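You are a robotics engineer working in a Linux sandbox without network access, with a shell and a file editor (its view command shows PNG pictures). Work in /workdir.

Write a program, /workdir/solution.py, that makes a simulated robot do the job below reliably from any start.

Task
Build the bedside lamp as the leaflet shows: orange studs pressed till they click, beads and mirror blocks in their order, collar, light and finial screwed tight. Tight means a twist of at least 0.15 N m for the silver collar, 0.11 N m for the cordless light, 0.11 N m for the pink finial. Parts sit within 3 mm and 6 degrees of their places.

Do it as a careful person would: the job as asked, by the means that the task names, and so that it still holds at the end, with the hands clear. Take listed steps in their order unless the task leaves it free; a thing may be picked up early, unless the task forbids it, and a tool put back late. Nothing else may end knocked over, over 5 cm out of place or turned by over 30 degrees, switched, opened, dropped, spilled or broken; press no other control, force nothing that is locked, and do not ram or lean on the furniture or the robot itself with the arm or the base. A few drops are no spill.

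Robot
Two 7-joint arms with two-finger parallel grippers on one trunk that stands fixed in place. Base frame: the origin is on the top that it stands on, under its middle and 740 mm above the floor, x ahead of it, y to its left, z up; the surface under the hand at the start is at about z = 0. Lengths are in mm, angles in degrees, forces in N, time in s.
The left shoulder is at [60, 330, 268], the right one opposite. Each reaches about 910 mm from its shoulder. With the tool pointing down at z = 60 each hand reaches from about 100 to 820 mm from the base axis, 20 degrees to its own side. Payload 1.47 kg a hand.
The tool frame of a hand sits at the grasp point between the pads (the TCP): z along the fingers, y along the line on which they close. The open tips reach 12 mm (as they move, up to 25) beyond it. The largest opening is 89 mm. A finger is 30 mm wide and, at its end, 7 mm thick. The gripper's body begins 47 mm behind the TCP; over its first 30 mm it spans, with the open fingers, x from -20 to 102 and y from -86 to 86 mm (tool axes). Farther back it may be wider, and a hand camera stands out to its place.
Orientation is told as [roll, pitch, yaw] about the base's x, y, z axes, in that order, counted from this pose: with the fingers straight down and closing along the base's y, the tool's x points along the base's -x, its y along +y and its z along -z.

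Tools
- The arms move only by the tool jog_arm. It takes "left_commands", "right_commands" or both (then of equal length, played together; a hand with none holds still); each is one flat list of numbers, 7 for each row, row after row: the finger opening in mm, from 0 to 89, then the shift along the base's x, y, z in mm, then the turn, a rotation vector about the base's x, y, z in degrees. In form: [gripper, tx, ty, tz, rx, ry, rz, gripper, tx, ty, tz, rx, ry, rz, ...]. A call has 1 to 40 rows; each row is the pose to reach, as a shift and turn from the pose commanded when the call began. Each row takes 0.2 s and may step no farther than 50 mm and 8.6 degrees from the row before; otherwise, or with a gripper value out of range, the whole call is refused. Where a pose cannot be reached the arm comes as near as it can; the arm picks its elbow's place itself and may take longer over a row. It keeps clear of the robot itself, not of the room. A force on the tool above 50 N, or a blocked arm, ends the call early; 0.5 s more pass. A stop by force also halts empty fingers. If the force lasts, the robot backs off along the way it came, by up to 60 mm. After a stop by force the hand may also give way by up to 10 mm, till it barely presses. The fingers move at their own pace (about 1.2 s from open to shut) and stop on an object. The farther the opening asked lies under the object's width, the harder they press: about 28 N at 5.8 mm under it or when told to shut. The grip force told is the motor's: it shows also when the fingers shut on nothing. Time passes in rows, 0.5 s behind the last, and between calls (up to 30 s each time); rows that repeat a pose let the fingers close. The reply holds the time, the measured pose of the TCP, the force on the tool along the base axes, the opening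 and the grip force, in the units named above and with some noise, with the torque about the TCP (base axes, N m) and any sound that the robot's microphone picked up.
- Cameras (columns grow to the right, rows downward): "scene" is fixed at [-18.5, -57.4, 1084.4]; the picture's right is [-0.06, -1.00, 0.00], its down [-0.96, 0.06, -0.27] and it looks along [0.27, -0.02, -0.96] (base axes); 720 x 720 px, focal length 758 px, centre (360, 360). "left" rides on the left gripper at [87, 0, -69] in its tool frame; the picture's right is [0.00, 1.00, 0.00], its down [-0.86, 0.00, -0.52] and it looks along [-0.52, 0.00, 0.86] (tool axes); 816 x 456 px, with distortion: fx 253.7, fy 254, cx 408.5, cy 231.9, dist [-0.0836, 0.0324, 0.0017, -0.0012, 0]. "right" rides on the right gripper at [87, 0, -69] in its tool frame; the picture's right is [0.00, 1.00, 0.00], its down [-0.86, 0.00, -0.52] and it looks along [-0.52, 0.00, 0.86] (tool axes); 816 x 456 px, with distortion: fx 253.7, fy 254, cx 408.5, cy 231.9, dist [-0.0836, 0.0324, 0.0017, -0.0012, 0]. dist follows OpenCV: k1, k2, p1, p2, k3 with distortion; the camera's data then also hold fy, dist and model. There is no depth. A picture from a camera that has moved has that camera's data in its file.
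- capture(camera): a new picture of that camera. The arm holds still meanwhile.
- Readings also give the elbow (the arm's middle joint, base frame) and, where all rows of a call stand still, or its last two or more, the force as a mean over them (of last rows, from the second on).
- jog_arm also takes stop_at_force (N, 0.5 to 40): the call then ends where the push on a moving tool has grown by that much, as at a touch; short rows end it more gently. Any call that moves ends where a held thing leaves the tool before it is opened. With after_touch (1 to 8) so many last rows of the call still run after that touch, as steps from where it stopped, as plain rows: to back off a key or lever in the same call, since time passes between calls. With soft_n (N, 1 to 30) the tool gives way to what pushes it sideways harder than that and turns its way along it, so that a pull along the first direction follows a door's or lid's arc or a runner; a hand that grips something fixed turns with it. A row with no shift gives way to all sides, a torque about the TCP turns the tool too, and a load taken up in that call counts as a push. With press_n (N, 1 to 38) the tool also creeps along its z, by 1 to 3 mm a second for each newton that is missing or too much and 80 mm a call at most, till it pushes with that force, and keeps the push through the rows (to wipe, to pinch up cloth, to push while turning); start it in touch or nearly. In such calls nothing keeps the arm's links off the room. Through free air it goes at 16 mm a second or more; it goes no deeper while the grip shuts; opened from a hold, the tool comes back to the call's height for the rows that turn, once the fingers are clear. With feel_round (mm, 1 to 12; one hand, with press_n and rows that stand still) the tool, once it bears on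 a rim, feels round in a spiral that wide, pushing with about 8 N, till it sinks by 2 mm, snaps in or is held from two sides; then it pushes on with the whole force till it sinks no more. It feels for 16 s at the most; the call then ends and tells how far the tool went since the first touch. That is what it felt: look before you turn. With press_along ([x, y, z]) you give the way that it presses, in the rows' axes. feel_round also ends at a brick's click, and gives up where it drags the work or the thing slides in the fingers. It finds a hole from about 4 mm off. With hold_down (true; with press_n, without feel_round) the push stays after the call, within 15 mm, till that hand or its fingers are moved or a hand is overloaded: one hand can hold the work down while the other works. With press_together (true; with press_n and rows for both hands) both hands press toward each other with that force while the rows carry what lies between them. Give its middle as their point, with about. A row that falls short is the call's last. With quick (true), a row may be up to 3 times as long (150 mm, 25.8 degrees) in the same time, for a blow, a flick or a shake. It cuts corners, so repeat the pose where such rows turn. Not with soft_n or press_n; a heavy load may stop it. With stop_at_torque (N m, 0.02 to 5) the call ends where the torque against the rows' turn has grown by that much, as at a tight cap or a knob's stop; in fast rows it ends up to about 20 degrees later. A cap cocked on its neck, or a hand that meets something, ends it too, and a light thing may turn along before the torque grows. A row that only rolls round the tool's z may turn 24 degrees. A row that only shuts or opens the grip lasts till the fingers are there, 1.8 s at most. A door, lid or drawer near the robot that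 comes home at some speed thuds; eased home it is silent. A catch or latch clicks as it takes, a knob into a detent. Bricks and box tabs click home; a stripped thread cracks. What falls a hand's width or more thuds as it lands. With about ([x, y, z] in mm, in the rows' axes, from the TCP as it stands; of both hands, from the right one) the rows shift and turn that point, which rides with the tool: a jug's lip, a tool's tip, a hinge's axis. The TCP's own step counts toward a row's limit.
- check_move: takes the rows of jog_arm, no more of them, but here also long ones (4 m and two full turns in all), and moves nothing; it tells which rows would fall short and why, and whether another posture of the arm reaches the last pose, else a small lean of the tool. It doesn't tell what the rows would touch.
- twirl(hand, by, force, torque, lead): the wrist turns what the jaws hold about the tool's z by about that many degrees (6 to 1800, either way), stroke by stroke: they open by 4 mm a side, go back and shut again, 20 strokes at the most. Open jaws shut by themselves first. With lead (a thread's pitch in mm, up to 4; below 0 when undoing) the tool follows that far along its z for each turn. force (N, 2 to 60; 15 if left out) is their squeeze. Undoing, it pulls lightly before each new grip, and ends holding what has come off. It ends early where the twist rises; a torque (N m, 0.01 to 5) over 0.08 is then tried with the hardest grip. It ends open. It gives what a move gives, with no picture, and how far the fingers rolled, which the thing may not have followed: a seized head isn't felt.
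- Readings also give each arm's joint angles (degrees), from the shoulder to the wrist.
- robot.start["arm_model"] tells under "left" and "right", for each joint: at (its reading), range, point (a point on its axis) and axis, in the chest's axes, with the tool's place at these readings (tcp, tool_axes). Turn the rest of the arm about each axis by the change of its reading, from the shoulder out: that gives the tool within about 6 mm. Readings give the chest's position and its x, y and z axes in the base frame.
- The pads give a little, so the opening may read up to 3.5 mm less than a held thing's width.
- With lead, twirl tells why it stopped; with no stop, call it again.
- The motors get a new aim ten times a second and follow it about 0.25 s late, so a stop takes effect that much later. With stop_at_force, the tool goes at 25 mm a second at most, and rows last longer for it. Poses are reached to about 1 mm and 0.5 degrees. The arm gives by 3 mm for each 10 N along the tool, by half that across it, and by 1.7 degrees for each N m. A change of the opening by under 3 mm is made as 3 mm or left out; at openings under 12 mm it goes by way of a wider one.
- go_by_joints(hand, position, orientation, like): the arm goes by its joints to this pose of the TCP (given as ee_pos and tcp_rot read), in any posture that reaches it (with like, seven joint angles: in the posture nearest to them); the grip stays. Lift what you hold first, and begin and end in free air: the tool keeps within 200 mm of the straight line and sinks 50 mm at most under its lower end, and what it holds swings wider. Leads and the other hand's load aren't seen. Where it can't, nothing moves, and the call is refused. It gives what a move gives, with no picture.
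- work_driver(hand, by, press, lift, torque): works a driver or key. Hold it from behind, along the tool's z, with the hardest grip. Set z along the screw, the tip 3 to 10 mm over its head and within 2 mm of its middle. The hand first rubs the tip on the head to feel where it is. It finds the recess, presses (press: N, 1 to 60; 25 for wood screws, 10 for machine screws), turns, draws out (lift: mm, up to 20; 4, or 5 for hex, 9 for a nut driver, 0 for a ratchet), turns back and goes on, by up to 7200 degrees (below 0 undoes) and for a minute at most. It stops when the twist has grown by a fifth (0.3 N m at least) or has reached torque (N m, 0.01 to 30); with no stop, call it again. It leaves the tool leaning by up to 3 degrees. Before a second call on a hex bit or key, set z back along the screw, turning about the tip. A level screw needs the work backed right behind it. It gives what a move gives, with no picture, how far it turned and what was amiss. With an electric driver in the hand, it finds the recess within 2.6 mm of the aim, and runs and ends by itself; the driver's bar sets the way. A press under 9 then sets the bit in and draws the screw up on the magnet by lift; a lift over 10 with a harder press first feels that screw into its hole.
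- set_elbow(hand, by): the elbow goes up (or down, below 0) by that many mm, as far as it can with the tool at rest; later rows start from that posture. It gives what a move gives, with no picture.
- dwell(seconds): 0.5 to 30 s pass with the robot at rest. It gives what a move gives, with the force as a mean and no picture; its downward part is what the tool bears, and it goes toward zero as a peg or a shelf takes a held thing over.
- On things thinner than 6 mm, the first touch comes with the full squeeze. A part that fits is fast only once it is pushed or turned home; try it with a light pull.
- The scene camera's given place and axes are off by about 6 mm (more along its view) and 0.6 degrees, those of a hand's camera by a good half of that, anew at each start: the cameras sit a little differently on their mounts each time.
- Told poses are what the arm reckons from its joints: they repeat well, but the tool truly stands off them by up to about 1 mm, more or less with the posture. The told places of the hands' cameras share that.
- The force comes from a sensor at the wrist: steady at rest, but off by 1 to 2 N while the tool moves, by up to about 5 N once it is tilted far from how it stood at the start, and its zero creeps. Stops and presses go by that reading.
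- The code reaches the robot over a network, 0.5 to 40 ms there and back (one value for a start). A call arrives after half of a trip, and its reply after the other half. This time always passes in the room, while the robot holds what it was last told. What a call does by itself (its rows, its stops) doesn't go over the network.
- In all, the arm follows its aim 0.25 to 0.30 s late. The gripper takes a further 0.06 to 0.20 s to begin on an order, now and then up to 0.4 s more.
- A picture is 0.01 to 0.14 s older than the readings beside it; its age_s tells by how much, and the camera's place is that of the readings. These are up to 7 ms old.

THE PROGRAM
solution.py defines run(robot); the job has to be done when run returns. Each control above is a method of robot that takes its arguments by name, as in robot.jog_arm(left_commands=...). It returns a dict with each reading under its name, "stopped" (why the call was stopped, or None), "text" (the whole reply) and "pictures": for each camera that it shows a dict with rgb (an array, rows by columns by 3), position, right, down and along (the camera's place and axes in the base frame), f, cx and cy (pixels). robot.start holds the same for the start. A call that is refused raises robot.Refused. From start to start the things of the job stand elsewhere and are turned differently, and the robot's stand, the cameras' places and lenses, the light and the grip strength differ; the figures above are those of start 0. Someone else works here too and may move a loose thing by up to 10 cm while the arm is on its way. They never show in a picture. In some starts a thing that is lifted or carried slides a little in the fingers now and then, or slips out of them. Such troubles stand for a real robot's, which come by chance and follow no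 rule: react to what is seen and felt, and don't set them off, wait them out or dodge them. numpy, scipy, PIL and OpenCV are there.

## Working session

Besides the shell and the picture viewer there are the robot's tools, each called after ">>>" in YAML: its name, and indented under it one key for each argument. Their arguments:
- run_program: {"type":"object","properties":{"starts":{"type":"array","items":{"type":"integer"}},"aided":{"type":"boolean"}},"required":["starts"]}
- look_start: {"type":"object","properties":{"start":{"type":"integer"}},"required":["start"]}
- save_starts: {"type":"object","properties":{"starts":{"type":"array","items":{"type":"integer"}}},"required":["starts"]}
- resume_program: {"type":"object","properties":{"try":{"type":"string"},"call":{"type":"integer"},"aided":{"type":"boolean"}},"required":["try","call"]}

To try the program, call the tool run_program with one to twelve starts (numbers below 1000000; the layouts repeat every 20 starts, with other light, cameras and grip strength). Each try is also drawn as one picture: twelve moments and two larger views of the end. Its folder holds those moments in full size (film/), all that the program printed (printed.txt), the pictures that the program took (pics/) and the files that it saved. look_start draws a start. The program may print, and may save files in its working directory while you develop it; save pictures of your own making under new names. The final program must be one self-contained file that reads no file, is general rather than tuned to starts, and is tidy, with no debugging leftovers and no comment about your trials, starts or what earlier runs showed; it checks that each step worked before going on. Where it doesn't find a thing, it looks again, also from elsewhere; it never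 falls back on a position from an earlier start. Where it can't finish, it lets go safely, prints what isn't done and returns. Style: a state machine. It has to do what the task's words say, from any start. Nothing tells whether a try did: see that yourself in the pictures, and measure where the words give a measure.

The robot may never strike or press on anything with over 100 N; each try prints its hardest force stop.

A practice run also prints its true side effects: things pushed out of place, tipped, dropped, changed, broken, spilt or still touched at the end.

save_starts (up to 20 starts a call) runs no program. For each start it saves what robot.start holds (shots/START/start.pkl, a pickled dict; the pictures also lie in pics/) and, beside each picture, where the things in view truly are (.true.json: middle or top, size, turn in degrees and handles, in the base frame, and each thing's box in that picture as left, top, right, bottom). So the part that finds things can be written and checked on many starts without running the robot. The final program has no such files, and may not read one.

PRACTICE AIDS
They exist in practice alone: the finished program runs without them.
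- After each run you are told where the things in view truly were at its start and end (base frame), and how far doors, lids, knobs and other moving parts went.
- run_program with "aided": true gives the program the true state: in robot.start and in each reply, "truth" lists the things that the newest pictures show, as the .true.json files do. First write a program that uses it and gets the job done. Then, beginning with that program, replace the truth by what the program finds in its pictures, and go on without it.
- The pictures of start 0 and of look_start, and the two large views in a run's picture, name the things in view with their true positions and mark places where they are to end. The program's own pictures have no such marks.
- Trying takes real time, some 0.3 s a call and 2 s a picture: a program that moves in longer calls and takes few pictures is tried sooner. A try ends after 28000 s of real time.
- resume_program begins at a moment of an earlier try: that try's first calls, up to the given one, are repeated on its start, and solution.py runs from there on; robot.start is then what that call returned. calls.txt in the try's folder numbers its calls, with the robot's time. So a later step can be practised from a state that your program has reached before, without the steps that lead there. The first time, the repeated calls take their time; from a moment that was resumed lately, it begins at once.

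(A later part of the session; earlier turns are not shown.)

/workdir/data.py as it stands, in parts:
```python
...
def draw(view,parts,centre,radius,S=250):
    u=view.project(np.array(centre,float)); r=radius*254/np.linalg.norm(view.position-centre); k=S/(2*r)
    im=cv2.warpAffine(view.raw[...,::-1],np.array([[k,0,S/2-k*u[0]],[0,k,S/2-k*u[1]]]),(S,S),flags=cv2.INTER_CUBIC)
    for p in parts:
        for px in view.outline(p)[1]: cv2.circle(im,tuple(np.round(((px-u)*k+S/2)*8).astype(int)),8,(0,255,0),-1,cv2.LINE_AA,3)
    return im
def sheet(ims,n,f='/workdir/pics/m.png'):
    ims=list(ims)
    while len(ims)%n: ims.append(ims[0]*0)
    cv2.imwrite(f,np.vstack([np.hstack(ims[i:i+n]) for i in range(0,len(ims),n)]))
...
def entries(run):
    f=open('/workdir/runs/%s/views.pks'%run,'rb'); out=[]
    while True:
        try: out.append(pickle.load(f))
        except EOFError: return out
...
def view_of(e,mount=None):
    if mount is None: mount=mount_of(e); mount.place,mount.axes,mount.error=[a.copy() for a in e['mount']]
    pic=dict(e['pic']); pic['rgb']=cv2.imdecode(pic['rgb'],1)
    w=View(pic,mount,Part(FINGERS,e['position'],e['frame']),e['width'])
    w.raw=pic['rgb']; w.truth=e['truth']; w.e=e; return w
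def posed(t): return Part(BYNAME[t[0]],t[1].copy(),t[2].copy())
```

View /workdir/runs/021_start85/film.png

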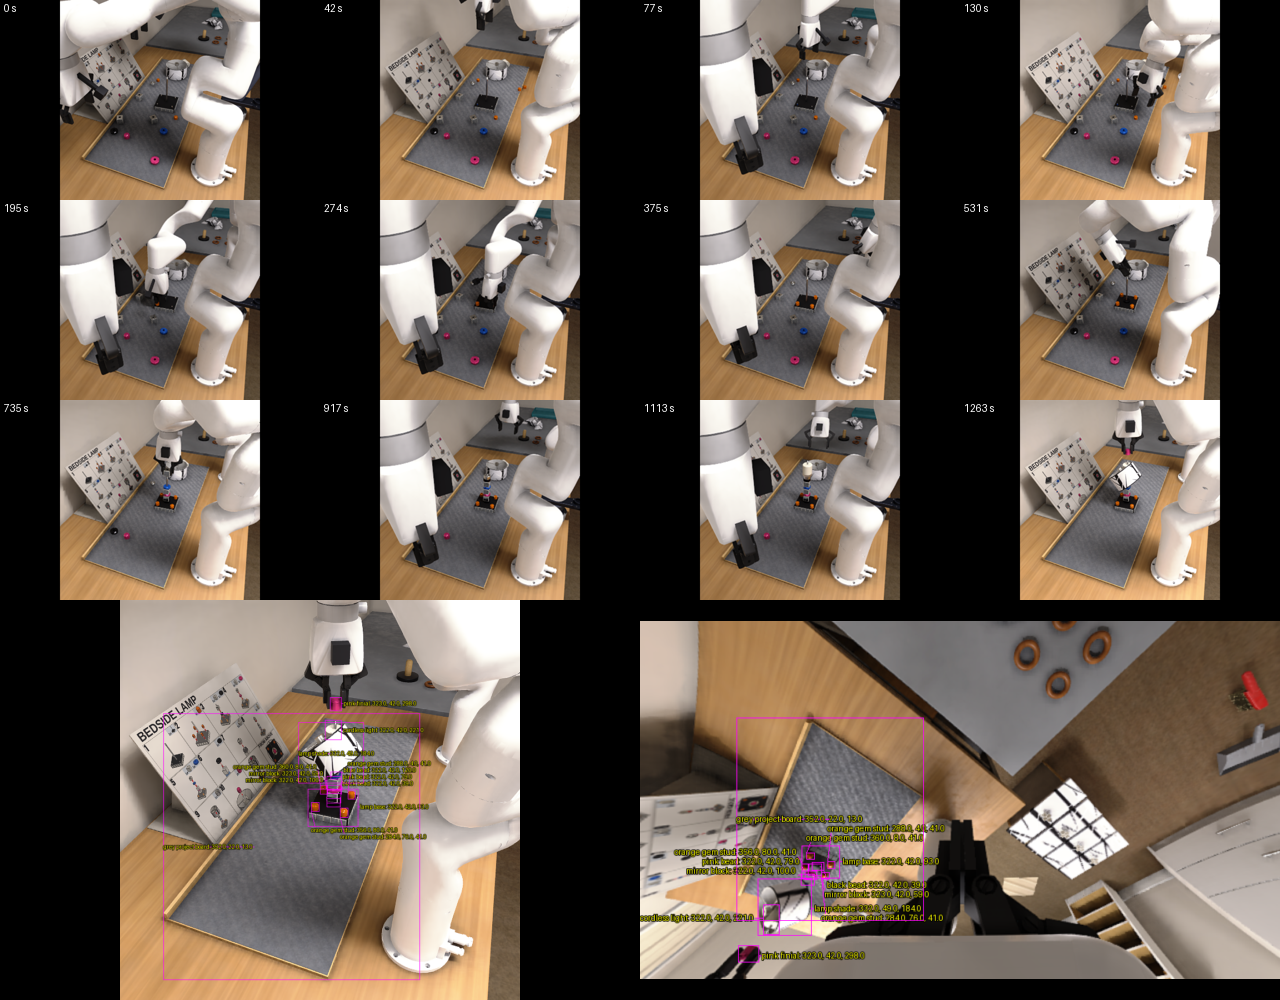

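```bash
cd /workdir && awk '/STATE choose 13/{f=1} f' runs/021_start85/trace.txt | grep -v "^  File\|^    [a-z~^]*.*(.*)$\|^ *[~^]*$" | cut -c1-230 | head -130
```

```text
STATE choose 13 sb 0 t 3803 1099
STATE examine 13 sb 0 t 3803 1099
      . l go_by  [430.  365.1 374.8] [  -1    1 -162] F [0 0 0] w 53.0 [-19 -21  11 113   3  87   9]   
      . l go_by  [231.1 629.7 430. ] [   0    0 -130] F [0 0 0] w 53.0 [-62 -22   2 106   0  97 -11]   
      . r go_by  [ 360.3 -240.5  312.5] [   0    0 -160] F [0 0 0] w 88.7 [ 16 -32   0 132   0  80  -4]   
      . r jog_a  [ 359.9 -241.8  220. ] [   0    0 -160] F [0 0 0] w 88.7    
      . r jog_a  [ 360.  -241.8  312.8] [   0    0 -160] F [0 0 0] w 88.7    
      . r go_by  [ 374.9 -322.1  316.5] [  0 -20 100] F [0 0 0] w 88.7 [ -5 -28  -6 129  16  86  68]   
      . r jog_a  [ 365.8 -275.2  183.9] [  0 -20 100] F [0 0 0] w 88.7    
    examine #114 lamp shade [ 360.3 -240.3   10. ] tilt 0 yaw 112 score 0.72 [(0, 974), (0, 760), (0, 739)] err [ 0.3 -0.3 -0. ] true tilt 0 yaw -97.0 [10.0, 92.0]
STATE pick 13 sb 0 t 3829 1113
      . r jog_a  [ 374.6 -323.   316.6] [  0 -20 100] F [0 0 0] w 88.7    
      . r go_by  [ 360.2 -239.9  312.4] [   0    0 -165] F [0 0 0] w 88.7 [ 17 -32   0 133   0  80   2]   
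      . r jog_a  [ 360.2 -240.1  155. ] [   0    0 -165] F [0 0 0] w 38.4    
   grip [ 0.   0.  20.4] [ 0.  0. -1.] opening 38.0 cost 1.4
    hover #115 lamp shade [ 360.  -240.5   10. ] tilt 0 yaw 112 score 0.80 [-0.4 -0.2  0. ] err [-0.  -0.5 -0. ] true tilt 0 yaw -97.0 [10.0, 92.0]
      . r jog_a {'stop_at_force': 10} [ 360.4 -240.5  110.2] [   0    0 -165] F [0 0 0] w 38.4    
      . r jog_a  [ 360.4 -240.6  110.2] [  -1    0 -165] F [0 0 0] w 22.1    
      . r jog_a  [ 360.1 -241.7  388.3] [   0    0 -165] F [0 0 0] w 22.1    
STATE carry 13 sb 0 t 3855 1127
      . r go_by  [321.   45.1 389.1] [   0    0 -124] F [1 0 0] w 0.0 [55 -3  0 94  0 89 -1] stopped (right hand): the held thing left the tool; the commanded pose is now the measured one  
SETBACK the lamp shade slipped out of the fingers
STATE recover 13 sb 1 t 3862 1129
      . r jog_a  [321.3  44.7 388.9] [   0    0 -124] F [0 0 0] w 0.0    
STATE choose 13 sb 1 t 3863 1130
STATE check 13 sb 1 t 3863 1130
    lamp #117 cordless light [323.1  42.4 184.6] tilt 0 yaw 2 score 0.39 [ 1.2 -0.   0. ] 1 err [1.1 0.4 0.1] true tilt 0 yaw -130.0 [185.0, 258.0]
    check #117 lamp shade [323.1  42.4 174. ] tilt 0 yaw 67 score 0.17 high 5.4 askew -25.5 err [-12.9  -1.6  21. ] true tilt 52 yaw -67.0 [100.0, 289.0]
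      . r go_by  [ 460.9 -349.1  414.3] [   0    0 -177] F [0 0 0] w 0.0 [ -2 -12   0  99   0  93  -6]   
      . r go_by  [ 229.8 -629.8  430.1] [  0   0 130] F [0 0 0] w 0.0 [-62 -22   1 105   0  97 -11]   
      . l go_by  [429.4 371.8 378.6] [  0   0 135] F [ 0 -1  0] w 53.0 [ -7 -20   0 112   0  88 -52]   
      . l go_by  [322.2  43.  324. ] [ 0  0 40] F [0 0 0] w 53.0 [ 46 -18   1 119   0  78 -93]   
      . l jog_a  [323.8  41.6 324.9] [ 0  0 40] F [0 0 0] w 88.7    
    check #118 lamp shade [323.1  42.4 173.4] tilt 0 yaw 68 score 0.17 high 4.8 askew -24.7 err [-12.9  -1.6  20.4] true tilt 52 yaw -67.0 [100.0, 289.0]
      . l go_by  [338.3  15.7 319. ] [  0 -20 120] F [0 0 0] w 88.7 [ 43   6   8  94  -4 101  -9]   
      . l jog_a  [338.5  15.9 319.1] [  0 -20 120] F [0 0 0] w 88.7    
    check #119 lamp shade [323.1  42.4 173.5] tilt 0 yaw 68 score 0.16 high 4.9 askew -24.6 err [-12.9  -1.6  20.5] true tilt 52 yaw -67.0 [100.0, 289.0]
SETBACK the lamp shade does not show in its place
STATE search 13 sb 2 t 3894 1144
      . l go_by  [378.5 -54.8 316.2] [  0 -20 120] F [1 0 0] w 88.7 [ 51  24   2  70  -3 107  -8]   
      . l jog_a  [361.6 -24.9 226.7] [  0 -20 120] F [1 0 0] w 88.7    
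      . l jog_a  [379.2 -53.3 315.6] [  0 -20 120] F [1 0 0] w 88.7    
      . l go_by  [427.8  81.4 315.9] [   0  -20 -160] F [1 0 0] w 88.7 [29  4 -3 97 14 93 45]   
      . l jog_a  [396.6  68.3 226.8] [   0  -20 -160] F [ 1  0 -1] w 88.7    
      . l jog_a  [427.4  79.7 316.7] [   0  -20 -160] F [ 0  0 -1] w 88.7    
      . l go_by  [217.6  80.7 316.3] [  0 -20 -20] F [-1 -1  0] w 88.7 [  61  -50    5  147  -11   69 -132]   
      . l jog_a  [249.9  69.5 226.3] [  0 -20 -20] F [-1 -1  0] w 88.7    
STATE choose 13 sb 2 t 3931 1160
STATE check 13 sb 2 t 3931 1160
      . l jog_a  [218.5  80.5 316.3] [  0 -20 -20] F [-1 -1  0] w 88.7    
      . l go_by  [323.3  42.5 324.2] [  0   0 120] F [0 0 0] w 88.7 [ 44 -17   3 119   1  78 -13]   
      . l jog_a  [323.1  42.6 324.3] [  0   0 120] F [0 0 0] w 88.7    
    lamp #123 cordless light [322.5  42.2 184.6] tilt 0 yaw 2 score 0.46 [-0.5 -0.3  0. ] 1 err [0.5 0.2 0.1] true tilt 0 yaw -130.0 [185.0, 258.0]
    check #123 lamp shade [322.5  42.2 167.9] tilt 0 yaw 88 score 0.17 high -0.7 askew -4.3 err [-13.5  -1.8  14.9] true tilt 52 yaw -67.0 [100.0, 289.0]
      . l go_by  [322.4  42.1 323.9] [0 0 0] F [0 0 0] w 88.7 [  49  -17   -2  119    0   78 -132]   
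      . l jog_a  [322.1  42.1 324.9] [0 0 0] F [0 0 0] w 88.7    
    check #124 lamp shade [322.5  42.2 167.9] tilt 0 yaw 62 score 0.17 high -0.7 askew -30.4 err [-13.5  -1.8  14.9] true tilt 52 yaw -67.0 [100.0, 289.0]
      . l go_by  [351.8  52.1 319.2] [   0  -20 -160] F [1 0 0] w 88.7 [ 31  -6   2 108  16  90  52]   
      . l jog_a  [351.2  53.6 318.1] [   0  -20 -160] F [ 1  0 -1] w 88.7    
    check #125 lamp shade [322.5  42.2 168.6] tilt 0 yaw 43 score 0.16 high 0.0 askew 40.0 err [-13.5  -1.8  15.6] true tilt 52 yaw -67.0 [100.0, 289.0]
STATE take_hold 13 sb 2 t 3979 1177
      . l go_by  [322.   42.4 312.7] [   0    0 -165] F [0 0 0] w 88.7 [ 45 -18   2 121   1  76  62]   
      . l jog_a  [323.2  42.1 313.3] [   0    0 -165] F [0 0 0] w 37.7    
      . l jog_a {'stop_at_force': 10} [322.7  41.8 283.9] [   1    0 -165] F [0 0 1] w 37.7  row 2 (left hand): the force on the tool changed by as much as was asked; the commanded pose now lies on the row's line  
SETBACK the left hand did not get through
STATE recover 13 sb 3 t 4004 1184
      . l jog_a  [322.6  42.  283.8] [   0    0 -165] F [0 0 0] w 37.7    
      . l jog_a  [322.3  42.  313.2] [   0    0 -165] F [0 0 0] w 37.7    
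STATE choose 13 sb 3 t 4017 1186
STATE check 13 sb 3 t 4017 1186
    lamp #126 cordless light [321.8  41.9 184.6] tilt 0 yaw 2 score 0.41 [-0.8 -0.3  0. ] 1 err [-0.2 -0.1  0.1] true tilt 0 yaw -130.0 [185.0, 258.0]
    check #126 lamp shade [321.8  41.9 171. ] tilt 0 yaw 17 score 0.13 high 2.4 askew 14.6 err [-14.2  -4.1  18. ] true tilt 51 yaw -71.0 [100.0, 288.0]
      . l go_by  [321.7  41.8 324. ] [ 0  0 80] F [0 0 0] w 37.7 [ 50 -17  -2 119   0  79 -52]   
      . l jog_a  [322.   41.8 324.6] [ 0  0 80] F [0 0 0] w 83.6    
      . l jog_a  [322.1  42.  324.2] [ 0  0 80] F [0 0 0] w 88.4    
    check #127 lamp shade [321.8  41.9 170.6] tilt 0 yaw 78 score 0.15 high 2.0 askew -14.9 err [-14.2  -4.1  17.6] true tilt 51 yaw -71.0 [100.0, 288.0]
      . l go_by  [316.8  72.6 318.9] [  0 -20 -80] F [ 0 -1  0] w 88.4 [ 38 -35   0 139  15  62 132]   
      . l jog_a  [315.7  72.  318.8] [  0 -20 -80] F [ 0 -1  0] w 88.4    
    check #128 lamp shade [321.8  41.9 170.6] tilt 0 yaw 32 score 0.14 high 2.0 askew 29.6 err [-14.2  -4.1  17.6] true tilt 51 yaw -71.0 [100.0, 288.0]
STATE take_hold 13 sb 3 t 4044 1197
      . l go_by  [322.1  41.9 312.8] [  0   0 120] F [0 0 0] w 88.4 [ 46 -17   1 121   0  77 -13]   
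      . l jog_a  [321.7  41.8 313.6] [  0   0 120] F [0 0 0] w 38.1    
      . l jog_a {'stop_at_force': 10} [321.7  42.  269.9] [  0   0 120] F [0 0 3] w 38.8    
      . l jog_a  [323.4  41.1 276.7] [  0   0 120] F [ 2  0 12] w 20.4    
STATE let_go 13 sb 3 t 4081 1208
      . l jog_a  [320.6  39.4 277.2] [  1   0 119] F [0 0 0] w 38.4    
STATE check 13 sb 3 t 4097 1211
      . l jog_a  [321.9  42.4 303.7] [  0   0 120] F [ 0 -1  0] w 38.4    
    lamp #129 cordless light [322.3  42.2 184.6] tilt 0 yaw 1 score 0.62 [0.6 0.3 0. ] 1 err [0.3 0.2 0.1] true tilt 0 yaw -124.0 [185.0, 258.0]
    check #129 lamp shade [322.3  42.2 170.1] tilt 0 yaw 62 score 0.17 high 1.5 askew -30.8 err [-9.7 -6.8 27.1] true tilt 42 yaw -71.0 [95.0, 272.0]
      . l jog_a  [321.5  42.2 312.9] [  0   0 120] F [0 0 0] w 38.4    
      . l go_by  [322.3  42.4 324.2] [0 0 0] F [0 0 0] w 38.4 [  47  -17    0  119    0   79 -133]   
      . l jog_a  [322.1  42.4 324. ] [0 0 0] F [0 0 0] w 88.7    
    check #130 lamp shade [322.3  42.2 173.5] tilt 0 yaw 57 score 0.18 high 4.9 askew -35.1 err [-9.7 -6.8 30.5] true tilt 42 yaw -71.0 [95.0, 272.0]
      . l go_by  [345.6  61.9 318.6] [   0  -20 -140] F [ 1  0 -1] w 88.7 [ 33 -13  -1 117  19  83  69]   
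      . l jog_a  [346.5  61.9 318.4] [   0  -20 -140] F [ 0  0 -1] w 88.7    
    check #131 lamp shade [322.3  42.2 170.4] tilt 0 yaw 58 score 0.16 high 1.8 askew -34.8 err [-9.7 -6.8 27.4] true tilt 42 yaw -71.0 [95.0, 272.0]
STATE choose 14 sb 0 t 4125 1224
STATE examine 14 sb 0 t 4125 1224
      . l go_by  [407.7 302.7 312.3] [  0   0 180] F [0 0 0] w 88.7 [  5 -26   0 128   0  78   4]   
      . l jog_a  [408.2 301.2 151.1] [  0   0 180] F [0 0 0] w 88.7    
      . l jog_a  [408.7 301.3 312.9] [  0   0 180] F [0 0 0] w 88.7    
      . l go_by  [427.3 408.  316.4] [   0  -20 -100] F [0 0 0] w 88.7 [-13 -12  -9 115  15  88  57]   
      . l jog_a  [413.4 335.6 115.2] [   0  -20 -100] F [0 0 0] w 88.7    
    examine #133 pink finial [407.7 301.3  10. ] tilt 0 yaw 0 score 0.61 [(0, 77), (180, 42), (90, 34), (90, 25), (90, 19)] err [-0.3  0.3  0. ] true tilt 0 yaw 54.0 [10.0, 32.0]
STATE pick 14 sb 0 t 4146 1234
      . l jog_a  [426.3 407.9 316.6] [   0  -20 -100] F [0 0 0] w 88.7    
      . l go_by  [407.6 300.8 313. ] [  0   0 180] F [0 0 0] w 88.7 [  4 -25   1 127   0  78   4]   
      . l jog_a  [407.2 301.7  83.6] [   0    0 -180] F [ 0 -1  0] w 36.7    
   grip [ 0.   0.  19.9] [ 0.  0. -1.] opening 37.0 cost 1.3
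    hover #134 pink finial [407.7 300.4  10. ] tilt 0 yaw 0 score 0.56 [-0.  -0.9  0. ] err [-0.3 -0.6  0. ] true tilt 0 yaw 54.0 [10.0, 32.0]
      . l jog_a {'stop_at_force': 10} [407.8 300.3  39.5] [   0    0 -180] F [ 0 -1  0] w 36.7    
      . l jog_a  [407.9 300.3  39.5] [  0   0 180] F [ 0 -1  0] w 23.5    
      . l jog_a  [408.6 300.4 317.4] [  0   0 180] F [ 0 -1  0] w 23.5    
STATE carry 14 sb 0 t 4184 1248
      . l go_by  [323.1  43.4 317.2] [  0   0 117] F [ 0 -1  0] w 23.5 [ 46 -18   1 120   0  77 -15]   
    lamp #136 lamp shade [329.2  44.6 168.6] tilt 0 yaw 2 score 0.16 [6.9 2.4 0. ] 1 err [-2.8 -4.4 25.6] true tilt 42 yaw -71.0 [95.0, 272.0]
SETBACK the lamp is not where it was
STATE recover 14 sb 1 t 4194 1250
      . l jog_a  [322.4  41.8 317. ] [  0   0 117] F [0 0 0] w 23.5    
STATE choose 14 sb 1 t 4198 1252
STATE search 14 sb 1 t 4198 1252
CRASH Traceback (most recent call last):
    return self.look_from(chain(viewpoints([nearest], point, distance, earlier, solids, subject),
    how=DROPS.pop(len(self.room.built),None) if self.load and self.load.kind is self.room.step.kind and apart(self.chain.pose(goal)[0],self.room.place.foot)<12 else None
AttributeError: 'NoneType' object has no attribute 'foot'
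SETBACK 'NoneType' object has no attribute 'foot'
STATE recover 14 sb 2 t 4198 1252
      . l jog_a  [322.5  41.9 317. ] [  0   0 117] F [0 0 0] w 23.5    
STATE choose 14 sb 2 t 4201 1253
```

```bash
cd /workdir && cat data.py | head -70; cat tr.sh
```

```text
import pickle,cv2,numpy as np,glob
import lamp; from lamp import *
BASE=LAMPS[0]
KINDS={"lamp base":BASE,'orange gem stud':STUD,'black bead':BLACK_BEAD,'pink bead':PINK_BEAD,'blue bead':BLUE_BEAD,'mirror block':BLOCK,'silver collar':COLLAR,'cordless light':LIGHT,'lamp shade':SHADE,'pink finial':FINIAL}
RUNS={int(f.split('start')[1].split('/')[0]):f for f in sorted(glob.glob('/workdir/runs/01[34]*/views.pkl'))}
def load(s,tags=('survey','calib','close'),cal=False):
    mounts={'left':Mount(),'right':Mount()}; out=[]
    if cal:
        for k,e in pickle.load(open('/workdir/dev/mounts.pkl','rb'))[s].items(): mounts[k].error=e.copy()
    for v in pickle.load(open(RUNS.get(s,s),'rb')):
        if not v['tag'].startswith(tags): continue
        pic=dict(v['pic']); pic['rgb']=cv2.imdecode(pic['rgb'],1)
        w=View(pic,mounts[v['side']],Part(FINGERS,v['position'],v['frame']),v['width'])
        w.tag=v['tag']; w.truth=v['truth']; w.side=v['side']; w.raw=pic['rgb']; w.hand=(v['position'],v['frame']); out.append(w)
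    return out,mounts
def truths(views):
    T=[]
    for v in views:
        for t in v.truth:
            if t['name'] in KINDS and not any(u['name']==t['name'] and (np.linalg.norm(np.subtract(u['centre'],t['centre']))<15 or t['name']=='cordless light') for u in T): T.append(t)
    return T
def part_of(t):
    k=KINDS[t['name']]; c=np.array(t['centre'],float); return Part(k,np.array([c[0],c[1],t['foot_top_z'][0]]),upright_frame(UP,t['yaw']))
def draw(view,parts,centre,radius,S=250):
    u=view.project(np.array(centre,float)); r=radius*254/np.linalg.norm(view.position-centre); k=S/(2*r)
    im=cv2.warpAffine(view.raw[...,::-1],np.array([[k,0,S/2-k*u[0]],[0,k,S/2-k*u[1]]]),(S,S),flags=cv2.INTER_CUBIC)
    for p in parts:
        for px in view.outline(p)[1]: cv2.circle(im,tuple(np.round(((px-u)*k+S/2)*8).astype(int)),8,(0,255,0),-1,cv2.LINE_AA,3)
    return im
def sheet(ims,n,f='/workdir/pics/m.png'):
    ims=list(ims)
    while len(ims)%n: ims.append(ims[0]*0)
    cv2.imwrite(f,np.vstack([np.hstack(ims[i:i+n]) for i in range(0,len(ims),n)]))
def agreement(p,vs): return rate(p,vs).score
BYNAME={k.name:k for k in KINDS.values()}
def entries(run):
    f=open('/workdir/runs/%s/views.pks'%run,'rb'); out=[]
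    while True:
        try: out.append(pickle.load(f))
        except EOFError: return out
def mount_of(e): return Mount(e['pic'],e['position'],e['frame'])
def view_of(e,mount=None):
    if mount is None: mount=mount_of(e); mount.place,mount.axes,mount.error=[a.copy() for a in e['mount']]
    pic=dict(e['pic']); pic['rgb']=cv2.imdecode(pic['rgb'],1)
    w=View(pic,mount,Part(FINGERS,e['position'],e['frame']),e['width'])
    w.raw=pic['rgb']; w.truth=e['truth']; w.e=e; return w
def posed(t): return Part(BYNAME[t[0]],t[1].copy(),t[2].copy())
#!/bin/bash
# tr.sh run from_regex to_regex
grep -v "^      \.\|^    survey\|^    search\|STATE choose\|STATE recover" runs/$1/trace.txt | sed -E 's/^ +[^ ]*.*(joints allow[^|]*\|)//; s/\| chest position.*//; s/ true tilt/ T/; s/setbacks/sb/; s/mirror |orange |silver |cordless |lamp base //' | cut -c1-${2:-170}
```

```bash
cd /workdir && for f in runs/01[5-9]*/trace.txt runs/02*/trace.txt; do awk -v f=$(basename $(dirname $f)) '/^DROP/{d=1} /STATE/{st=$2" "$3} /slipped out|has slid/{print f, st, (d?"FORCED":""), $0, "| " prev; d=0} /^      \./{prev=substr($0,8,75)}' $f; done | cut -c1-190
```

```text
018_start42 carry 3  SETBACK the orange stud has slid in the fingers |  r jog_a {'stop_at_force': 8} [448.6 -20.8  99.7] [  0   0 -15] F [0 0 0] w
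018_start45 carry 5  SETBACK the mirror block has slid in the fingers |  l go_by  [322.2  41.3 233.8] [ 0  0 95] F [0 1 0] w 28.1 [ 47 -15   1 132 
018_start45 carry 13  SETBACK the lamp shade slipped out of the fingers |  r jog_a {'stop_at_force': 8} [324.   42.  352.7] [  0   0 176] F [0 0 0] w
018_start58 carry 11  SETBACK the silver collar slipped out of the fingers |  l go_by  [448.8 264.2 236. ] [  0   0 165] F [0 0 0] w 0.0 [  7 -15   3 13
018_start58 carry 14  SETBACK the pink finial has slid in the fingers |  l go_by  [351.7 -91.2 316.1] [  0   0 158] F [0 0 0] w 23.1 [47  7  9 95 -
019_start62 carry 1 FORCED SETBACK the orange stud slipped out of the fingers |  r jog_a  [243.7 -32.2 235.3] [   0    0 -135] F [0 0 0] w 0.0    
019_start62 carry 4 FORCED SETBACK the black bead slipped out of the fingers |  r jog_a  [338.8 -45.7 232.9] [   0    0 -135] F [ 0  0 -1] w 0.0    
019_start62 carry 5 FORCED SETBACK the mirror block slipped out of the fingers |  l jog_a  [367.2 114.3 234. ] [  0   0 120] F [0 0 0] w 0.0    
019_start62 carry 11 FORCED SETBACK the silver collar slipped out of the fingers |  r jog_a  [396.3 -29.3 235.9] [   0    0 -125] F [ 1  0 -1] w 0.0    
019_start62 pick 11  SETBACK the silver collar slipped out of the fingers |  r jog_a  [420.  157.9 204.9] [  0   0 -90] F [ 1 -1  0] w 0.0  row 5 (righ
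019_start62 carry 13 FORCED SETBACK the lamp shade slipped out of the fingers |  r jog_a  [ 394.7 -284.5  387.6] [   0    0 -165] F [ 0  0 -1] w 0.0    
019_start63 carry 2 FORCED SETBACK the orange stud slipped out of the fingers |  r jog_a  [365.2 -26.5 235.5] [   0    0 -148] F [0 0 0] w 0.0    
019_start63 carry 7 FORCED SETBACK the mirror block slipped out of the fingers |  l jog_a  [392.9  16.2 234.2] [  0   0 101] F [0 0 0] w 0.0    
019_start64 carry 6 FORCED SETBACK the pink bead slipped out of the fingers |  l jog_a  [315.7 -79.3 233.2] [  0   0 138] F [0 0 0] w 0.0    
019_start64 carry 10 FORCED SETBACK the black bead slipped out of the fingers |  l jog_a  [277.6 -17.6 233. ] [ 0  0 90] F [0 0 0] w 0.0    
019_start64 carry 12 FORCED SETBACK the cordless light slipped out of the fingers |  l jog_a  [ 276.7 -110.6  277.5] [  0   0 115] F [-2 -1  0] w 5.6    
019_start64 carry 13 FORCED SETBACK the lamp shade slipped out of the fingers |  r jog_a  [ 336.3 -315.5  387.9] [  0   1 165] F [0 0 0] w 0.0    
019_start65 carry 0 FORCED SETBACK the orange stud slipped out of the fingers |  r jog_a  [248.2 121.6 235.1] [   0    0 -120] F [0 0 0] w 0.0    
019_start65 carry 7  SETBACK the mirror block has slid in the fingers |  l go_by  [323.1  39.8 233.8] [ 0  0 95] F [0 0 0] w 28.1 [ 48 -15   0 132 
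019_start65 carry 8 FORCED SETBACK the blue bead slipped out of the fingers |  r jog_a  [272.9 220.  233.3] [   0    0 -105] F [0 0 0] w 0.0    
019_start65 carry 9 FORCED SETBACK the mirror block slipped out of the fingers |  l jog_a  [401.9 132.7 233.3] [ 0  0 27] F [0 0 0] w 0.0    
019_start65 carry 11 FORCED SETBACK the silver collar slipped out of the fingers |  r jog_a  [389.4 -26.8 234.9] [   0    0 -150] F [0 0 0] w 0.0    
019_start65 carry 14 FORCED SETBACK the pink finial slipped out of the fingers |  l jog_a  [371.  186.9 317.4] [   0    0 -180] F [0 0 0] w 0.0    
019_start68 pick 11  SETBACK the silver collar slipped out of the fingers |  r jog_a  [ 490.6 -307.9  234.1] [  0   0 180] F [0 0 0] w 0.0  row 6 (righ
019_start72 set_down 6  SETBACK the pink bead slipped out of the fingers |  l go_by  [267.3 195.6 245.7] [  0 -18 144] F [1 1 0] w 0.0 [ 33 -30   1 14
019_start72 pick 13  SETBACK the lamp shade slipped out of the fingers |  r jog_a  [ 434.6 -457.   327.5] [  0   0 165] F [-1 -1 -1] w 0.0  row 6 (r
019_start75 carry 9  SETBACK the mirror block has slid in the fingers |  l go_by  [ 428.7 -117.5  233.9] [  0   0 122] F [0 0 0] w 28.0 [49 21  2 8
019_start77 pick 11  SETBACK the silver collar slipped out of the fingers |  r jog_a  [263.9  13.6 204.6] [  0   0 -30] F [0 0 0] w 0.0  row 5 (right h
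021_start83 carry 9  SETBACK the mirror block has slid in the fingers |  l go_by  [392.   17.2 233.6] [  0   0 101] F [ 0 -1  0] w 28.1 [ 40  -3   
021_start83 pick 12  SETBACK the cordless light slipped out of the fingers |  r jog_a  [ 442.2 -352.5  276. ] [  0   0 180] F [0 0 0] w 14.8  row 7 (rig
021_start84 carry 0  SETBACK the orange stud has slid in the fingers |  r go_by  [289.9 -36.5 235.9] [  0   0 152] F [0 0 0] w 16.5 [ 52 -19   0 1
021_start85 carry 13  SETBACK the lamp shade slipped out of the fingers |  r go_by  [321.   45.1 389.1] [   0    0 -124] F [1 0 0] w 0.0 [55 -3  0 94
021_start90 carry 13 FORCED SETBACK the lamp shade slipped out of the fingers |  r jog_a  [267.7  34.3 387.4] [   0    0 -106] F [0 0 1] w 0.0    
021_start91 carry 14 FORCED SETBACK the pink finial slipped out of the fingers |  l jog_a  [313.5  31.9 317.4] [  0   0 128] F [ 0 -1 -1] w 0.0    
```

```bash
cd /workdir && export OMP_NUM_THREADS=1 OPENBLAS_NUM_THREADS=1 && cat > /tmp/v.py <<'EOF'
import sys; sys.path.insert(0,'/workdir')
from data import *
E=entries('021_start85')
ims=[draw(view_of(E[i]),[],[325,43,200],130,320) for i in (117,118,119,120,121,122,124,125,127,129,130,131)]
sheet(ims,4)
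print([t for t in E[120]['truth'] if 'shade' in t['name']])
print([t for t in E[131]['truth'] if 'shade' in t['name']])
EOF
python3 /tmp/v.py
```

```text
[{'name': 'lamp shade', 'centre': [336.0, 44.0, 194.0], 'size': [124.0, 124.0, 82.0], 'yaw': -67.0, 'tilt': 52, 'foot_top_z': [100.0, 289.0]}]
[{'name': 'lamp shade', 'centre': [332.0, 49.0, 184.0], 'size': [124.0, 124.0, 82.0], 'yaw': -71.0, 'tilt': 42, 'foot_top_z': [95.0, 272.0]}]
```

View /workdir/pics/m.png

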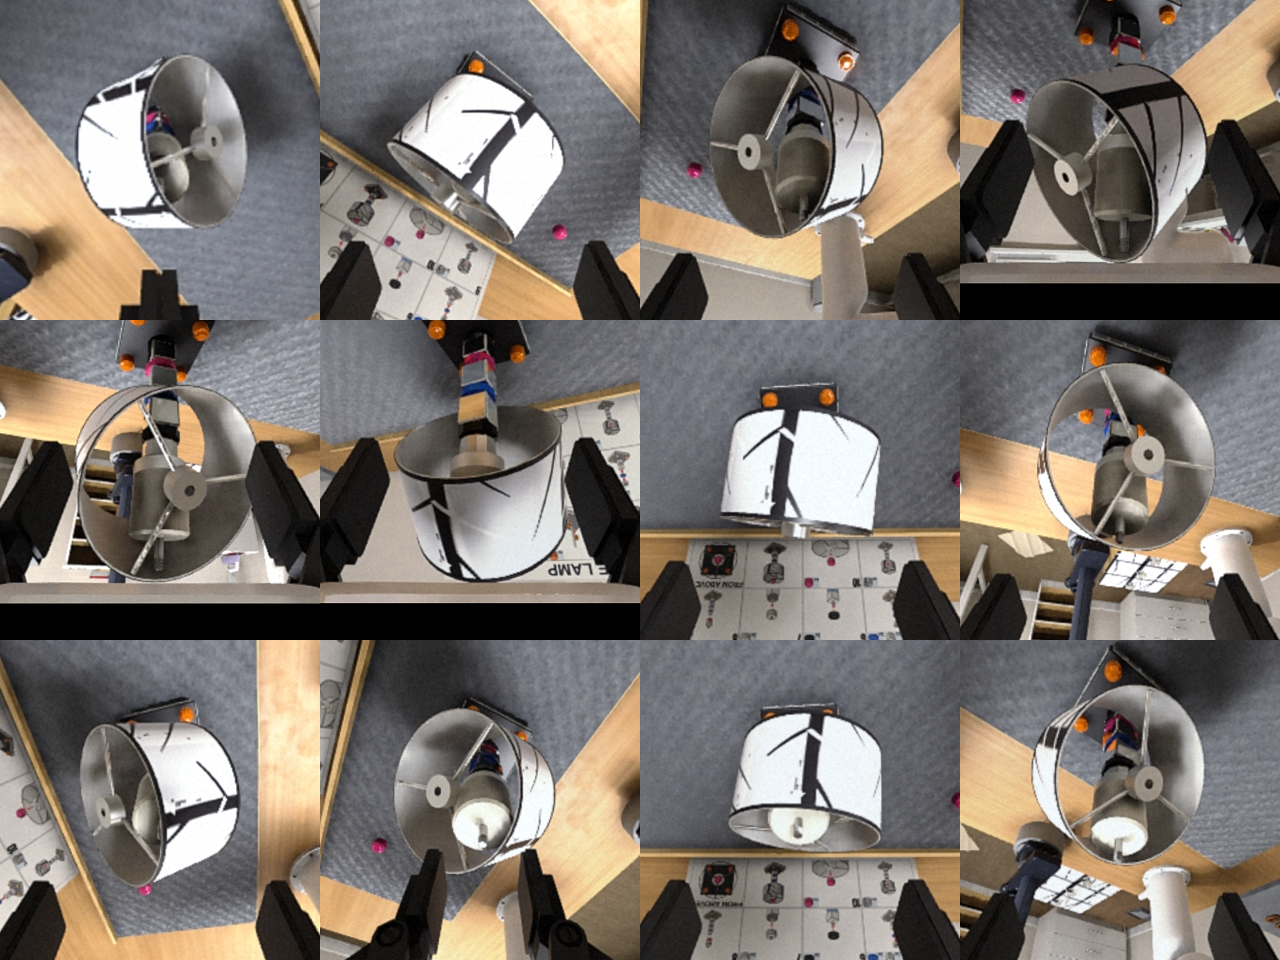

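```bash
cd /workdir && for s in 82 86; do echo == $s; awk '/STATE choose 12/{f=1} /STATE carry 12/{f=0} f' runs/021_start$s/trace.txt | grep -v "go_by\|STATE choose\|STATE recover" | cut -c1-215 | grep -B7 -A2 "SETBACK"; done
```

```text
== 82
   grip [ 0.  -0.   8.9] [ 1.  -0.  -0.3] opening 53.5 cost 10.2
    hover #110 cordless light [ 394.8 -171.4   30.9] tilt 90 yaw -75 score 0.48 [ 0.4 -0.4  0. ] err [ 0.9 -0.6 -0.1] true tilt 90 yaw 119.0 [10.0, 52.0]
      . r jog_a {'stop_at_force': 10} [ 373.5 -134.4   40. ] [  0 -15 -61] F [-1  0  0] w 52.8    
      . r jog_a  [ 373.5 -134.6   40. ] [  0 -15 -61] F [0 0 0] w 41.6    
      . r jog_a  [ 373.8 -134.3  252.1] [  0 -15 -61] F [-1  0 -1] w 41.6    
STATE set_down 12 sb 0 t 3257 946
      . r jog_a  [358.9 184.4  82.6] [  1  75 -28] F [0 0 0] w 41.6  row 6 (right hand): the arm was blocked; the commanded pose is now the measured one  
SETBACK the right hand did not get through
      . r jog_a  [359.3 184.4  83.3] [  2  75 -28] F [0 0 0] w 41.6    
      . r jog_a  [359.3 184.6 264.9] [  2  75 -28] F [0 0 0] w 41.6    
== 86
STATE examine 12 sb 0 t 3586 1036
      . r jog_a  [ 340.1 -247.7  152.7] [   0  -20 -160] F [0 0 0] w 88.8    
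      . r jog_a  [ 373.9 -235.8  251.6] [   0  -20 -160] F [0 1 0] w 88.8    
      . r jog_a  [ 315.3 -292.6  124.8] [  0 -20 120] F [0 0 0] w 88.8    
    examine #118 cordless light [ 273.9 -273.6   30.9] tilt 89 yaw 6 score 0.35 [(90, 87), (90, 20), (90, -39), (0, -69)] err [ 0.2 -0.6  1.9] true tilt 90 yaw -80.0 [2.0, 57.0]
SETBACK the cordless light is not where it was
      . r jog_a  [ 315.3 -292.5  124.9] [  0 -20 120] F [0 0 0] w 88.8    
      . r jog_a  [ 338.2 -332.6  251.5] [  0 -20 120] F [0 1 0] w 88.8    
--
    examine #123 cordless light [ 274.7 -276.    30.9] tilt 90 yaw -171 score 0.41 [(90, 140), (90, 70), (90, 43), (0, -38)] err [0.4 0.6 1.9] true tilt 90 yaw -80.0 [2.0, 57.0]
STATE pick 12 sb 1 t 3662 1071
      . r jog_a  [ 313.6 -191.7  251.3] [   0  -20 -101] F [0 1 0] w 88.8    
      . r jog_a  [ 318.3 -266.5   88.6] [   0  -20 -168] F [0 0 0] w 52.8    
   grip [ 0.  -0.  13.9] [ 0.9 -0.  -0.3] opening 53.5 cost 14.0
    hover #124 cordless light [ 274.6 -276.7   30.9] tilt 90 yaw -171 score 0.35 [-0.1 -0.7  0. ] err [ 0.3 -0.1  1.9] true tilt 90 yaw -80.0 [2.0, 57.0]
      . r jog_a {'stop_at_force': 10} [ 318.9 -266.3   46.8] [   1  -20 -168] F [0 0 0] w 52.8  row 3 (right hand): the force on the tool changed by as much as was asked; the commanded pose now lies on the row's lin
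SETBACK the right hand did not get through
      . r jog_a  [ 319.4 -265.9   47.1] [   1  -19 -168] F [0 0 0] w 52.8    
      . r jog_a  [ 319.  -265.9  251.1] [   1  -19 -168] F [0 0 0] w 52.8    
--
    examine #130 cordless light [ 273.3 -275.4   30.9] tilt 90 yaw -173 score 0.51 [(90, 350), (90, 222), (90, 53), (0, -100)] err [-0.8 -0.   1.9] true tilt 90 yaw -80.0 [2.0, 57.0]
STATE pick 12 sb 2 t 3744 1114
      . r jog_a  [ 392.1 -111.4  251.8] [   0  -40 -120] F [0 0 0] w 88.8    
      . r jog_a  [ 317.4 -267.1   89.6] [   0  -20 -170] F [0 1 0] w 54.0    
   grip [ 0.  -0.  13.9] [ 0.9 -0.  -0.3] opening 53.5 cost 15.0
    hover #131 cordless light [ 274.2 -275.5   30.9] tilt 90 yaw -173 score 0.48 [ 0.9 -0.   0. ] err [ 0.2 -0.   1.9] true tilt 90 yaw -80.0 [2.0, 57.0]
      . r jog_a {'stop_at_force': 10} [ 322.7 -265.2   48.2] [   0  -19 -170] F [1 1 1] w 54.0  row 3 (right hand): the force on the tool changed by as much as was asked; the commanded pose now lies on the row's lin
SETBACK the right hand did not get through
      . r jog_a  [ 321.6 -265.8   47.8] [   0  -19 -170] F [0 1 1] w 54.0    
      . r jog_a  [ 320.9 -265.8  251. ] [   0  -19 -170] F [0 0 0] w 54.0    
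```

```bash
cd /workdir && grep -B12 "askew$" runs/021_start84/trace.txt | cut -c1-200; grep -B8 "collar is not where" runs/021_start82/trace.txt | grep -v "^      \." | cut -c1-200; grep "survey.*collar" runs/021_start82/trace.txt; grep -h "rolled" runs/021_start8[0-4]/trace.txt | tr '\n' ' ' | sed 's/ *rolled//g'; grep -c "travel failed\|way in refused\|refused" runs/021*/trace.txt
```

```text
    left -0.0 lowest 0.0
STATE let_go 7 sb 0 t 1961 642
      . l jog_a  [319.5 -71.9 116.7] [ 0 35 76] F [0 0 1] w 41.9    
STATE check 7 sb 0 t 1966 644
      . l jog_a  [319.2 -72.  237.4] [ 0 35 76] F [0 0 1] w 41.9    
      . l go_by  [491.5 299.5 334.5] [ 11  19 147] F [0 0 1] w 41.9 [ -6 -16   0 120  22  70 -48]   
      . l go_by  [230.5 630.  430.1] [   0    0 -130] F [0 0 1] w 41.9 [-62 -22   1 105   1  97 -11]   
      . r go_by  [ 475.4 -378.4  353. ] [  -1  -20 -175] F [1 0 0] w 88.4 [ -4   6  -1  87  -3 106 -10]   
      . r go_by  [370.8  14.1 236. ] [   0  -40 -120] F [0 0 0] w 88.4 [ 51  35   1  69  -7 116  -9]   
      . r jog_a  [346.4 -29.4 177.8] [   0  -40 -120] F [0 0 0] w 88.4    
    lamp #78 lamp base [316.7 -79.3  10. ] tilt 0 yaw 77 score 0.55 [-0.6 -0.   0. ] 1 err [-0.3 -1.3  0.5] true tilt 0 yaw 167.0 [10.0, 177.0]
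    check #78 mirror block [316.7 -79.3  86.5] tilt 0 yaw 152 score 0.35 high 0.5 askew -14.2 err [-0.3 -0.3  0.5] true tilt 0 yaw -14.0 [86.0, 114.0]
SETBACK the mirror block stands askew
    examine #97 silver collar [ 365.  -383.9   10. ] tilt 0 yaw 0 score 0.49 [(0, 109), (26, 30), (90, 24), (149, 22), (90, 21)] err [-0.   0.1  0. ] true tilt 0 yaw -51.0 [10.0, 34.0]
STATE pick 11 sb 0 t 2388 769
   grip [ 0.   0.  19.8] [ 0.  0. -1.] opening 41.5 cost 2.5
    hover #98 silver collar [ 367.1 -381.3   10. ] tilt 0 yaw 0 score 0.06 [2.1 2.6 0. ] err [-76.9  -8.3   0. ] true tilt 0 yaw -53.0 [10.0, 34.0]
SETBACK the silver collar is not where it was
    survey #17 silver collar [ 365.1 -384.    10. ] tilt 0 yaw 0 score 0.60 err [ 0.1  0.  -0. ] true tilt 0 yaw -51.0 [10.0, 34.0]
 720.0 6 371.0 5 720.0 6 346.0 5 720.0 6 720.0 6 701.0 7 720.0 6 382.0 5 720.0 6 333.0 5 720.0 6 720.0 6 710.0 7 720.0 6 388.0 5 720.0 6 334.0 5 720.0 6 720.0 6 720.0 6 2.0 2 720.0 6 381.0 5 720.0 5 335.0 4 720.0 6 720.0 6 691.0 7 720.0 6 390.0 5 720.0 6 333.0 5 720.0 6 720.0 6 692.0 7 runs/021_start80/trace.txt:0
runs/021_start81/trace.txt:0
runs/021_start82/trace.txt:0
runs/021_start83/trace.txt:3
runs/021_start84/trace.txt:0
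runs/021_start85/trace.txt:0
runs/021_start86/trace.txt:5
runs/021_start87/trace.txt:0
runs/021_start88/trace.txt:0
runs/021_start89/trace.txt:4
runs/021_start90/trace.txt:9
runs/021_start91/trace.txt:0
```

```bash
cd /workdir && awk '/STATE pick 12 sb 1/{f=1} /STATE carry 12/{f=0} f' runs/021_start86/trace.txt | grep -v "STATE choose\|STATE recover" | cut -c1-170 | grep -v "go_by" | awk '/STATE pick|STATE set_down/{p=1} /STATE examine/{p=0} p' | head -60; echo; awk '/STATE set_down 12/{f=1} /STATE examine 12/{if(f)exit} f' runs/021_start82/trace.txt | cut -c1-200
```

```text
STATE pick 12 sb 1 t 3662 1071
      . r jog_a  [ 313.6 -191.7  251.3] [   0  -20 -101] F [0 1 0] w 88.8    
      . r jog_a  [ 318.3 -266.5   88.6] [   0  -20 -168] F [0 0 0] w 52.8    
   grip [ 0.  -0.  13.9] [ 0.9 -0.  -0.3] opening 53.5 cost 14.0
    hover #124 cordless light [ 274.6 -276.7   30.9] tilt 90 yaw -171 score 0.35 [-0.1 -0.7  0. ] err [ 0.3 -0.1  1.9] true tilt 90 yaw -80.0 [2.0, 57.0]
      . r jog_a {'stop_at_force': 10} [ 318.9 -266.3   46.8] [   1  -20 -168] F [0 0 0] w 52.8  row 3 (right hand): the force on the tool changed by as much as was asked;
SETBACK the right hand did not get through
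      . r jog_a  [ 319.4 -265.9   47.1] [   1  -19 -168] F [0 0 0] w 52.8    
      . r jog_a  [ 319.  -265.9  251.1] [   1  -19 -168] F [0 0 0] w 52.8    
STATE search 12 sb 2 t 3685 1083
      . r jog_a  [ 315.1 -193.9  226.3] [   0  -20 -100] F [0 0 0] w 88.8    
      . r jog_a  [ 316.2 -184.7  251.3] [   0  -20 -100] F [0 1 0] w 88.8    
      . r jog_a  [ 301.  -270.8  239.9] [  0   0 100] F [-1  1  0] w 88.8    
      . r jog_a  [ 300.7 -270.9  247.2] [  0   0 100] F [0 1 0] w 88.8    
      . r jog_a  [ 438.8 -321.3  185.6] [  0 -40 160] F [0 0 0] w 88.8    
STATE pick 12 sb 2 t 3744 1114
      . r jog_a  [ 392.1 -111.4  251.8] [   0  -40 -120] F [0 0 0] w 88.8    
      . r jog_a  [ 317.4 -267.1   89.6] [   0  -20 -170] F [0 1 0] w 54.0    
   grip [ 0.  -0.  13.9] [ 0.9 -0.  -0.3] opening 53.5 cost 15.0
    hover #131 cordless light [ 274.2 -275.5   30.9] tilt 90 yaw -173 score 0.48 [ 0.9 -0.   0. ] err [ 0.2 -0.   1.9] true tilt 90 yaw -80.0 [2.0, 57.0]
      . r jog_a {'stop_at_force': 10} [ 322.7 -265.2   48.2] [   0  -19 -170] F [1 1 1] w 54.0  row 3 (right hand): the force on the tool changed by as much as was asked;
SETBACK the right hand did not get through
      . r jog_a  [ 321.6 -265.8   47.8] [   0  -19 -170] F [0 1 1] w 54.0    
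      . r jog_a  [ 320.9 -265.8  251. ] [   0  -19 -170] F [0 0 0] w 54.0    
STATE search 12 sb 3 t 3768 1127
      . r jog_a  [ 300.5 -270.7  241. ] [   0    0 -120] F [0 1 0] w 88.8    
      . r jog_a  [ 300.4 -270.6  247.3] [   0    0 -120] F [0 1 0] w 88.8    
      . r jog_a  [ 314.6 -347.4  226. ] [  0 -20 100] F [0 1 0] w 88.8    
      . r jog_a  [ 315.9 -357.2  250.7] [  0 -20 100] F [0 1 0] w 88.8    
      . r jog_a  [ 240.1 -220.1  226.4] [  0 -20 -40] F [-1  1  0] w 88.8    
STATE pick 12 sb 3 t 3817 1153
      . r jog_a  [ 300.3 -270.8  246.7] [  0   0 -20] F [0 1 0] w 88.8    
      . r jog_a  [ 315.5 -268.    89.4] [   0  -15 -169] F [0 1 0] w 54.0    
   grip [-0.   0.  13.9] [ 1.   0.  -0.3] opening 53.5 cost 14.4
    hover #137 cordless light [ 274.1 -276.1   30.9] tilt 90 yaw -172 score 0.43 [ 0.6 -0.   0. ] err [-0.1 -0.1  1.9] true tilt 90 yaw -80.0 [2.0, 57.0]
      . r jog_a {'stop_at_force': 10} [ 318.1 -266.8   46.9] [   1  -15 -169] F [-1  2  3] w 54.0  row 3 (right hand): the force on the tool changed by as much as was ask
      . r jog_a  [ 317.8 -267.    46.9] [   1  -15 -169] F [0 1 0] w 38.4    
      . r jog_a  [ 317.2 -266.4  259. ] [   1  -15 -169] F [ 0  0 -1] w 38.4    
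STATE set_down 12 sb 3 t 3846 1168
      . r jog_a  [315.3 116.9  79.5] [ -1  75 179] F [-1  2 -1] w 38.4    
    in hand #138 cordless light score 0.43 -> 0.65 seen [ 0.2 -0. ] true [ 0.2 -0.   1.8] tilt (1, 0)
      . r jog_a {'stop_at_force': 4} [315.2 118.5  55.7] [   0   75 -180] F [0 1 0] w 38.4  row 10 (right hand): the force on the tool changed by as much as was asked; th
      . r jog_a  [315.2 118.5  55.6] [   0   75 -180] F [0 1 0] w 53.5    
   set down [331. 119.  37.] tilt 0
      . r jog_a  [314.8 118.2 255.2] [   0   75 -180] F [ 0  1 -1] w 53.5    
STATE pick 12 sb 3 t 3932 1206
      . l jog_a  [330.8 118.9 246.8] [ 0  0 40] F [-2  0 -1] w 88.8    
      . l jog_a  [331.8 119.  108.9] [  0   0 120] F [-1  0  0] w 53.5    
   grip [ 0.   0.  13.9] [ 0.  0. -1.] opening 53.5 cost 1.6
    hover #141 cordless light [332.3 118.7  10. ] tilt 0 yaw -2 score 0.44 [ 0.4 -0.5  0. ] err [ 0.3 -0.3 -0.5] true tilt 0 yaw -157.0 [10.0, 83.0]
      . l jog_a {'stop_at_force': 10} [332.2 119.2  63.6] [  0   0 120] F [-1  0  0] w 53.5    
      . l jog_a  [332.4 119.   63.8] [  0   0 120] F [-1  0  0] w 41.3    
    in hand #142 cordless light score 0.44 -> 0.38 seen [-0.1 -0.3] true [-0.5  0.4 -0.5] tilt (0, 0)
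      . l jog_a  [332.4 118.5 276. ] [  0   0 120] F [-1  0 -1] w 41.3    

STATE set_down 12 sb 0 t 3257 946
      . r go_by  [ 329.9 -231.   392.7] [   0    0 -180] F [ 0  0 -1] w 41.6 [ 18 -35   1 121   1  94  19]   
      . r go_by  [358.6 183.3 263.9] [  0  75 -30] F [-1  0 -1] w 41.6 [  26   43   16   75   57   98 -120]   
      . r jog_a  [358.9 184.4  82.6] [  1  75 -28] F [0 0 0] w 41.6  row 6 (right hand): the arm was blocked; the commanded pose is now the measured one  
SETBACK the right hand did not get through
STATE recover 12 sb 1 t 3316 961
      . r jog_a  [359.3 184.4  83.3] [  2  75 -28] F [0 0 0] w 41.6    
      . r jog_a  [359.3 184.6 264.9] [  2  75 -28] F [0 0 0] w 41.6    
STATE choose 12 sb 1 t 3326 964
STATE set_down 12 sb 1 t 3326 964
      . r go_by  [358.9 182.6 264.7] [  0  75 -30] F [0 0 0] w 41.6 [  27   43   16   74   57   98 -120]   
      . r jog_a  [358.9 183.7  76.8] [  0  75 -30] F [0 0 0] w 41.6    
    in hand #111 cordless light score 0.48 -> 0.53 seen [-0.1  0. ] true [ 0.9  0.2 -1.2] tilt (0, 0)
      . r jog_a {'stop_at_force': 4} [358.5 183.7  51.6] [  0  75 -30] F [-1  0  1] w 41.6    
      . r jog_a  [358.5 183.6  51.5] [  0  75 -30] F [-1  0  0] w 53.1    
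   set down [351. 188.  37.] tilt 0
      . r jog_a  [358.9 183.4 256.4] [  0  75 -30] F [0 0 0] w 53.1    
STATE choose 12 sb 1 t 3390 979
```

```bash
cd /workdir && export OMP_NUM_THREADS=1 OPENBLAS_NUM_THREADS=1 && cat > /tmp/v.py <<'EOF'
import sys; sys.path.insert(0,'/workdir')
from data import *
E=entries('021_start86')
ims=[]
for i in (122,123,124,131):
    v=view_of(E[i]); ims.append(draw(v,[posed(p) for p in E[i]['loose']],[300,-270,30],90,320))
E=entries('021_start82')
for i in (110,111,112,113):
    v=view_of(E[i]); ims.append(cv2.resize(v.raw[:,180:636,::-1],(320,320))); print(i,E[i]['tag'],E[i]['position'])
sheet(ims,4)
EOF
python3 /tmp/v.py; ls runs/021_start82/film
```

```text
110 pick [ 373.2 -134.7   84.1]
111 set_down [358.9 183.7  76.8]
112 look_from [351.  189.  167.4]
113 look_from [350.3 189.1 137.5]
00_0s.png
01_39s.png
02_72s.png
03_139s.png
04_200s.png
05_282s.png
06_452s.png
07_625s.png
08_819s.png
09_979s.png
10_1194s.png
11_1437s.png
```

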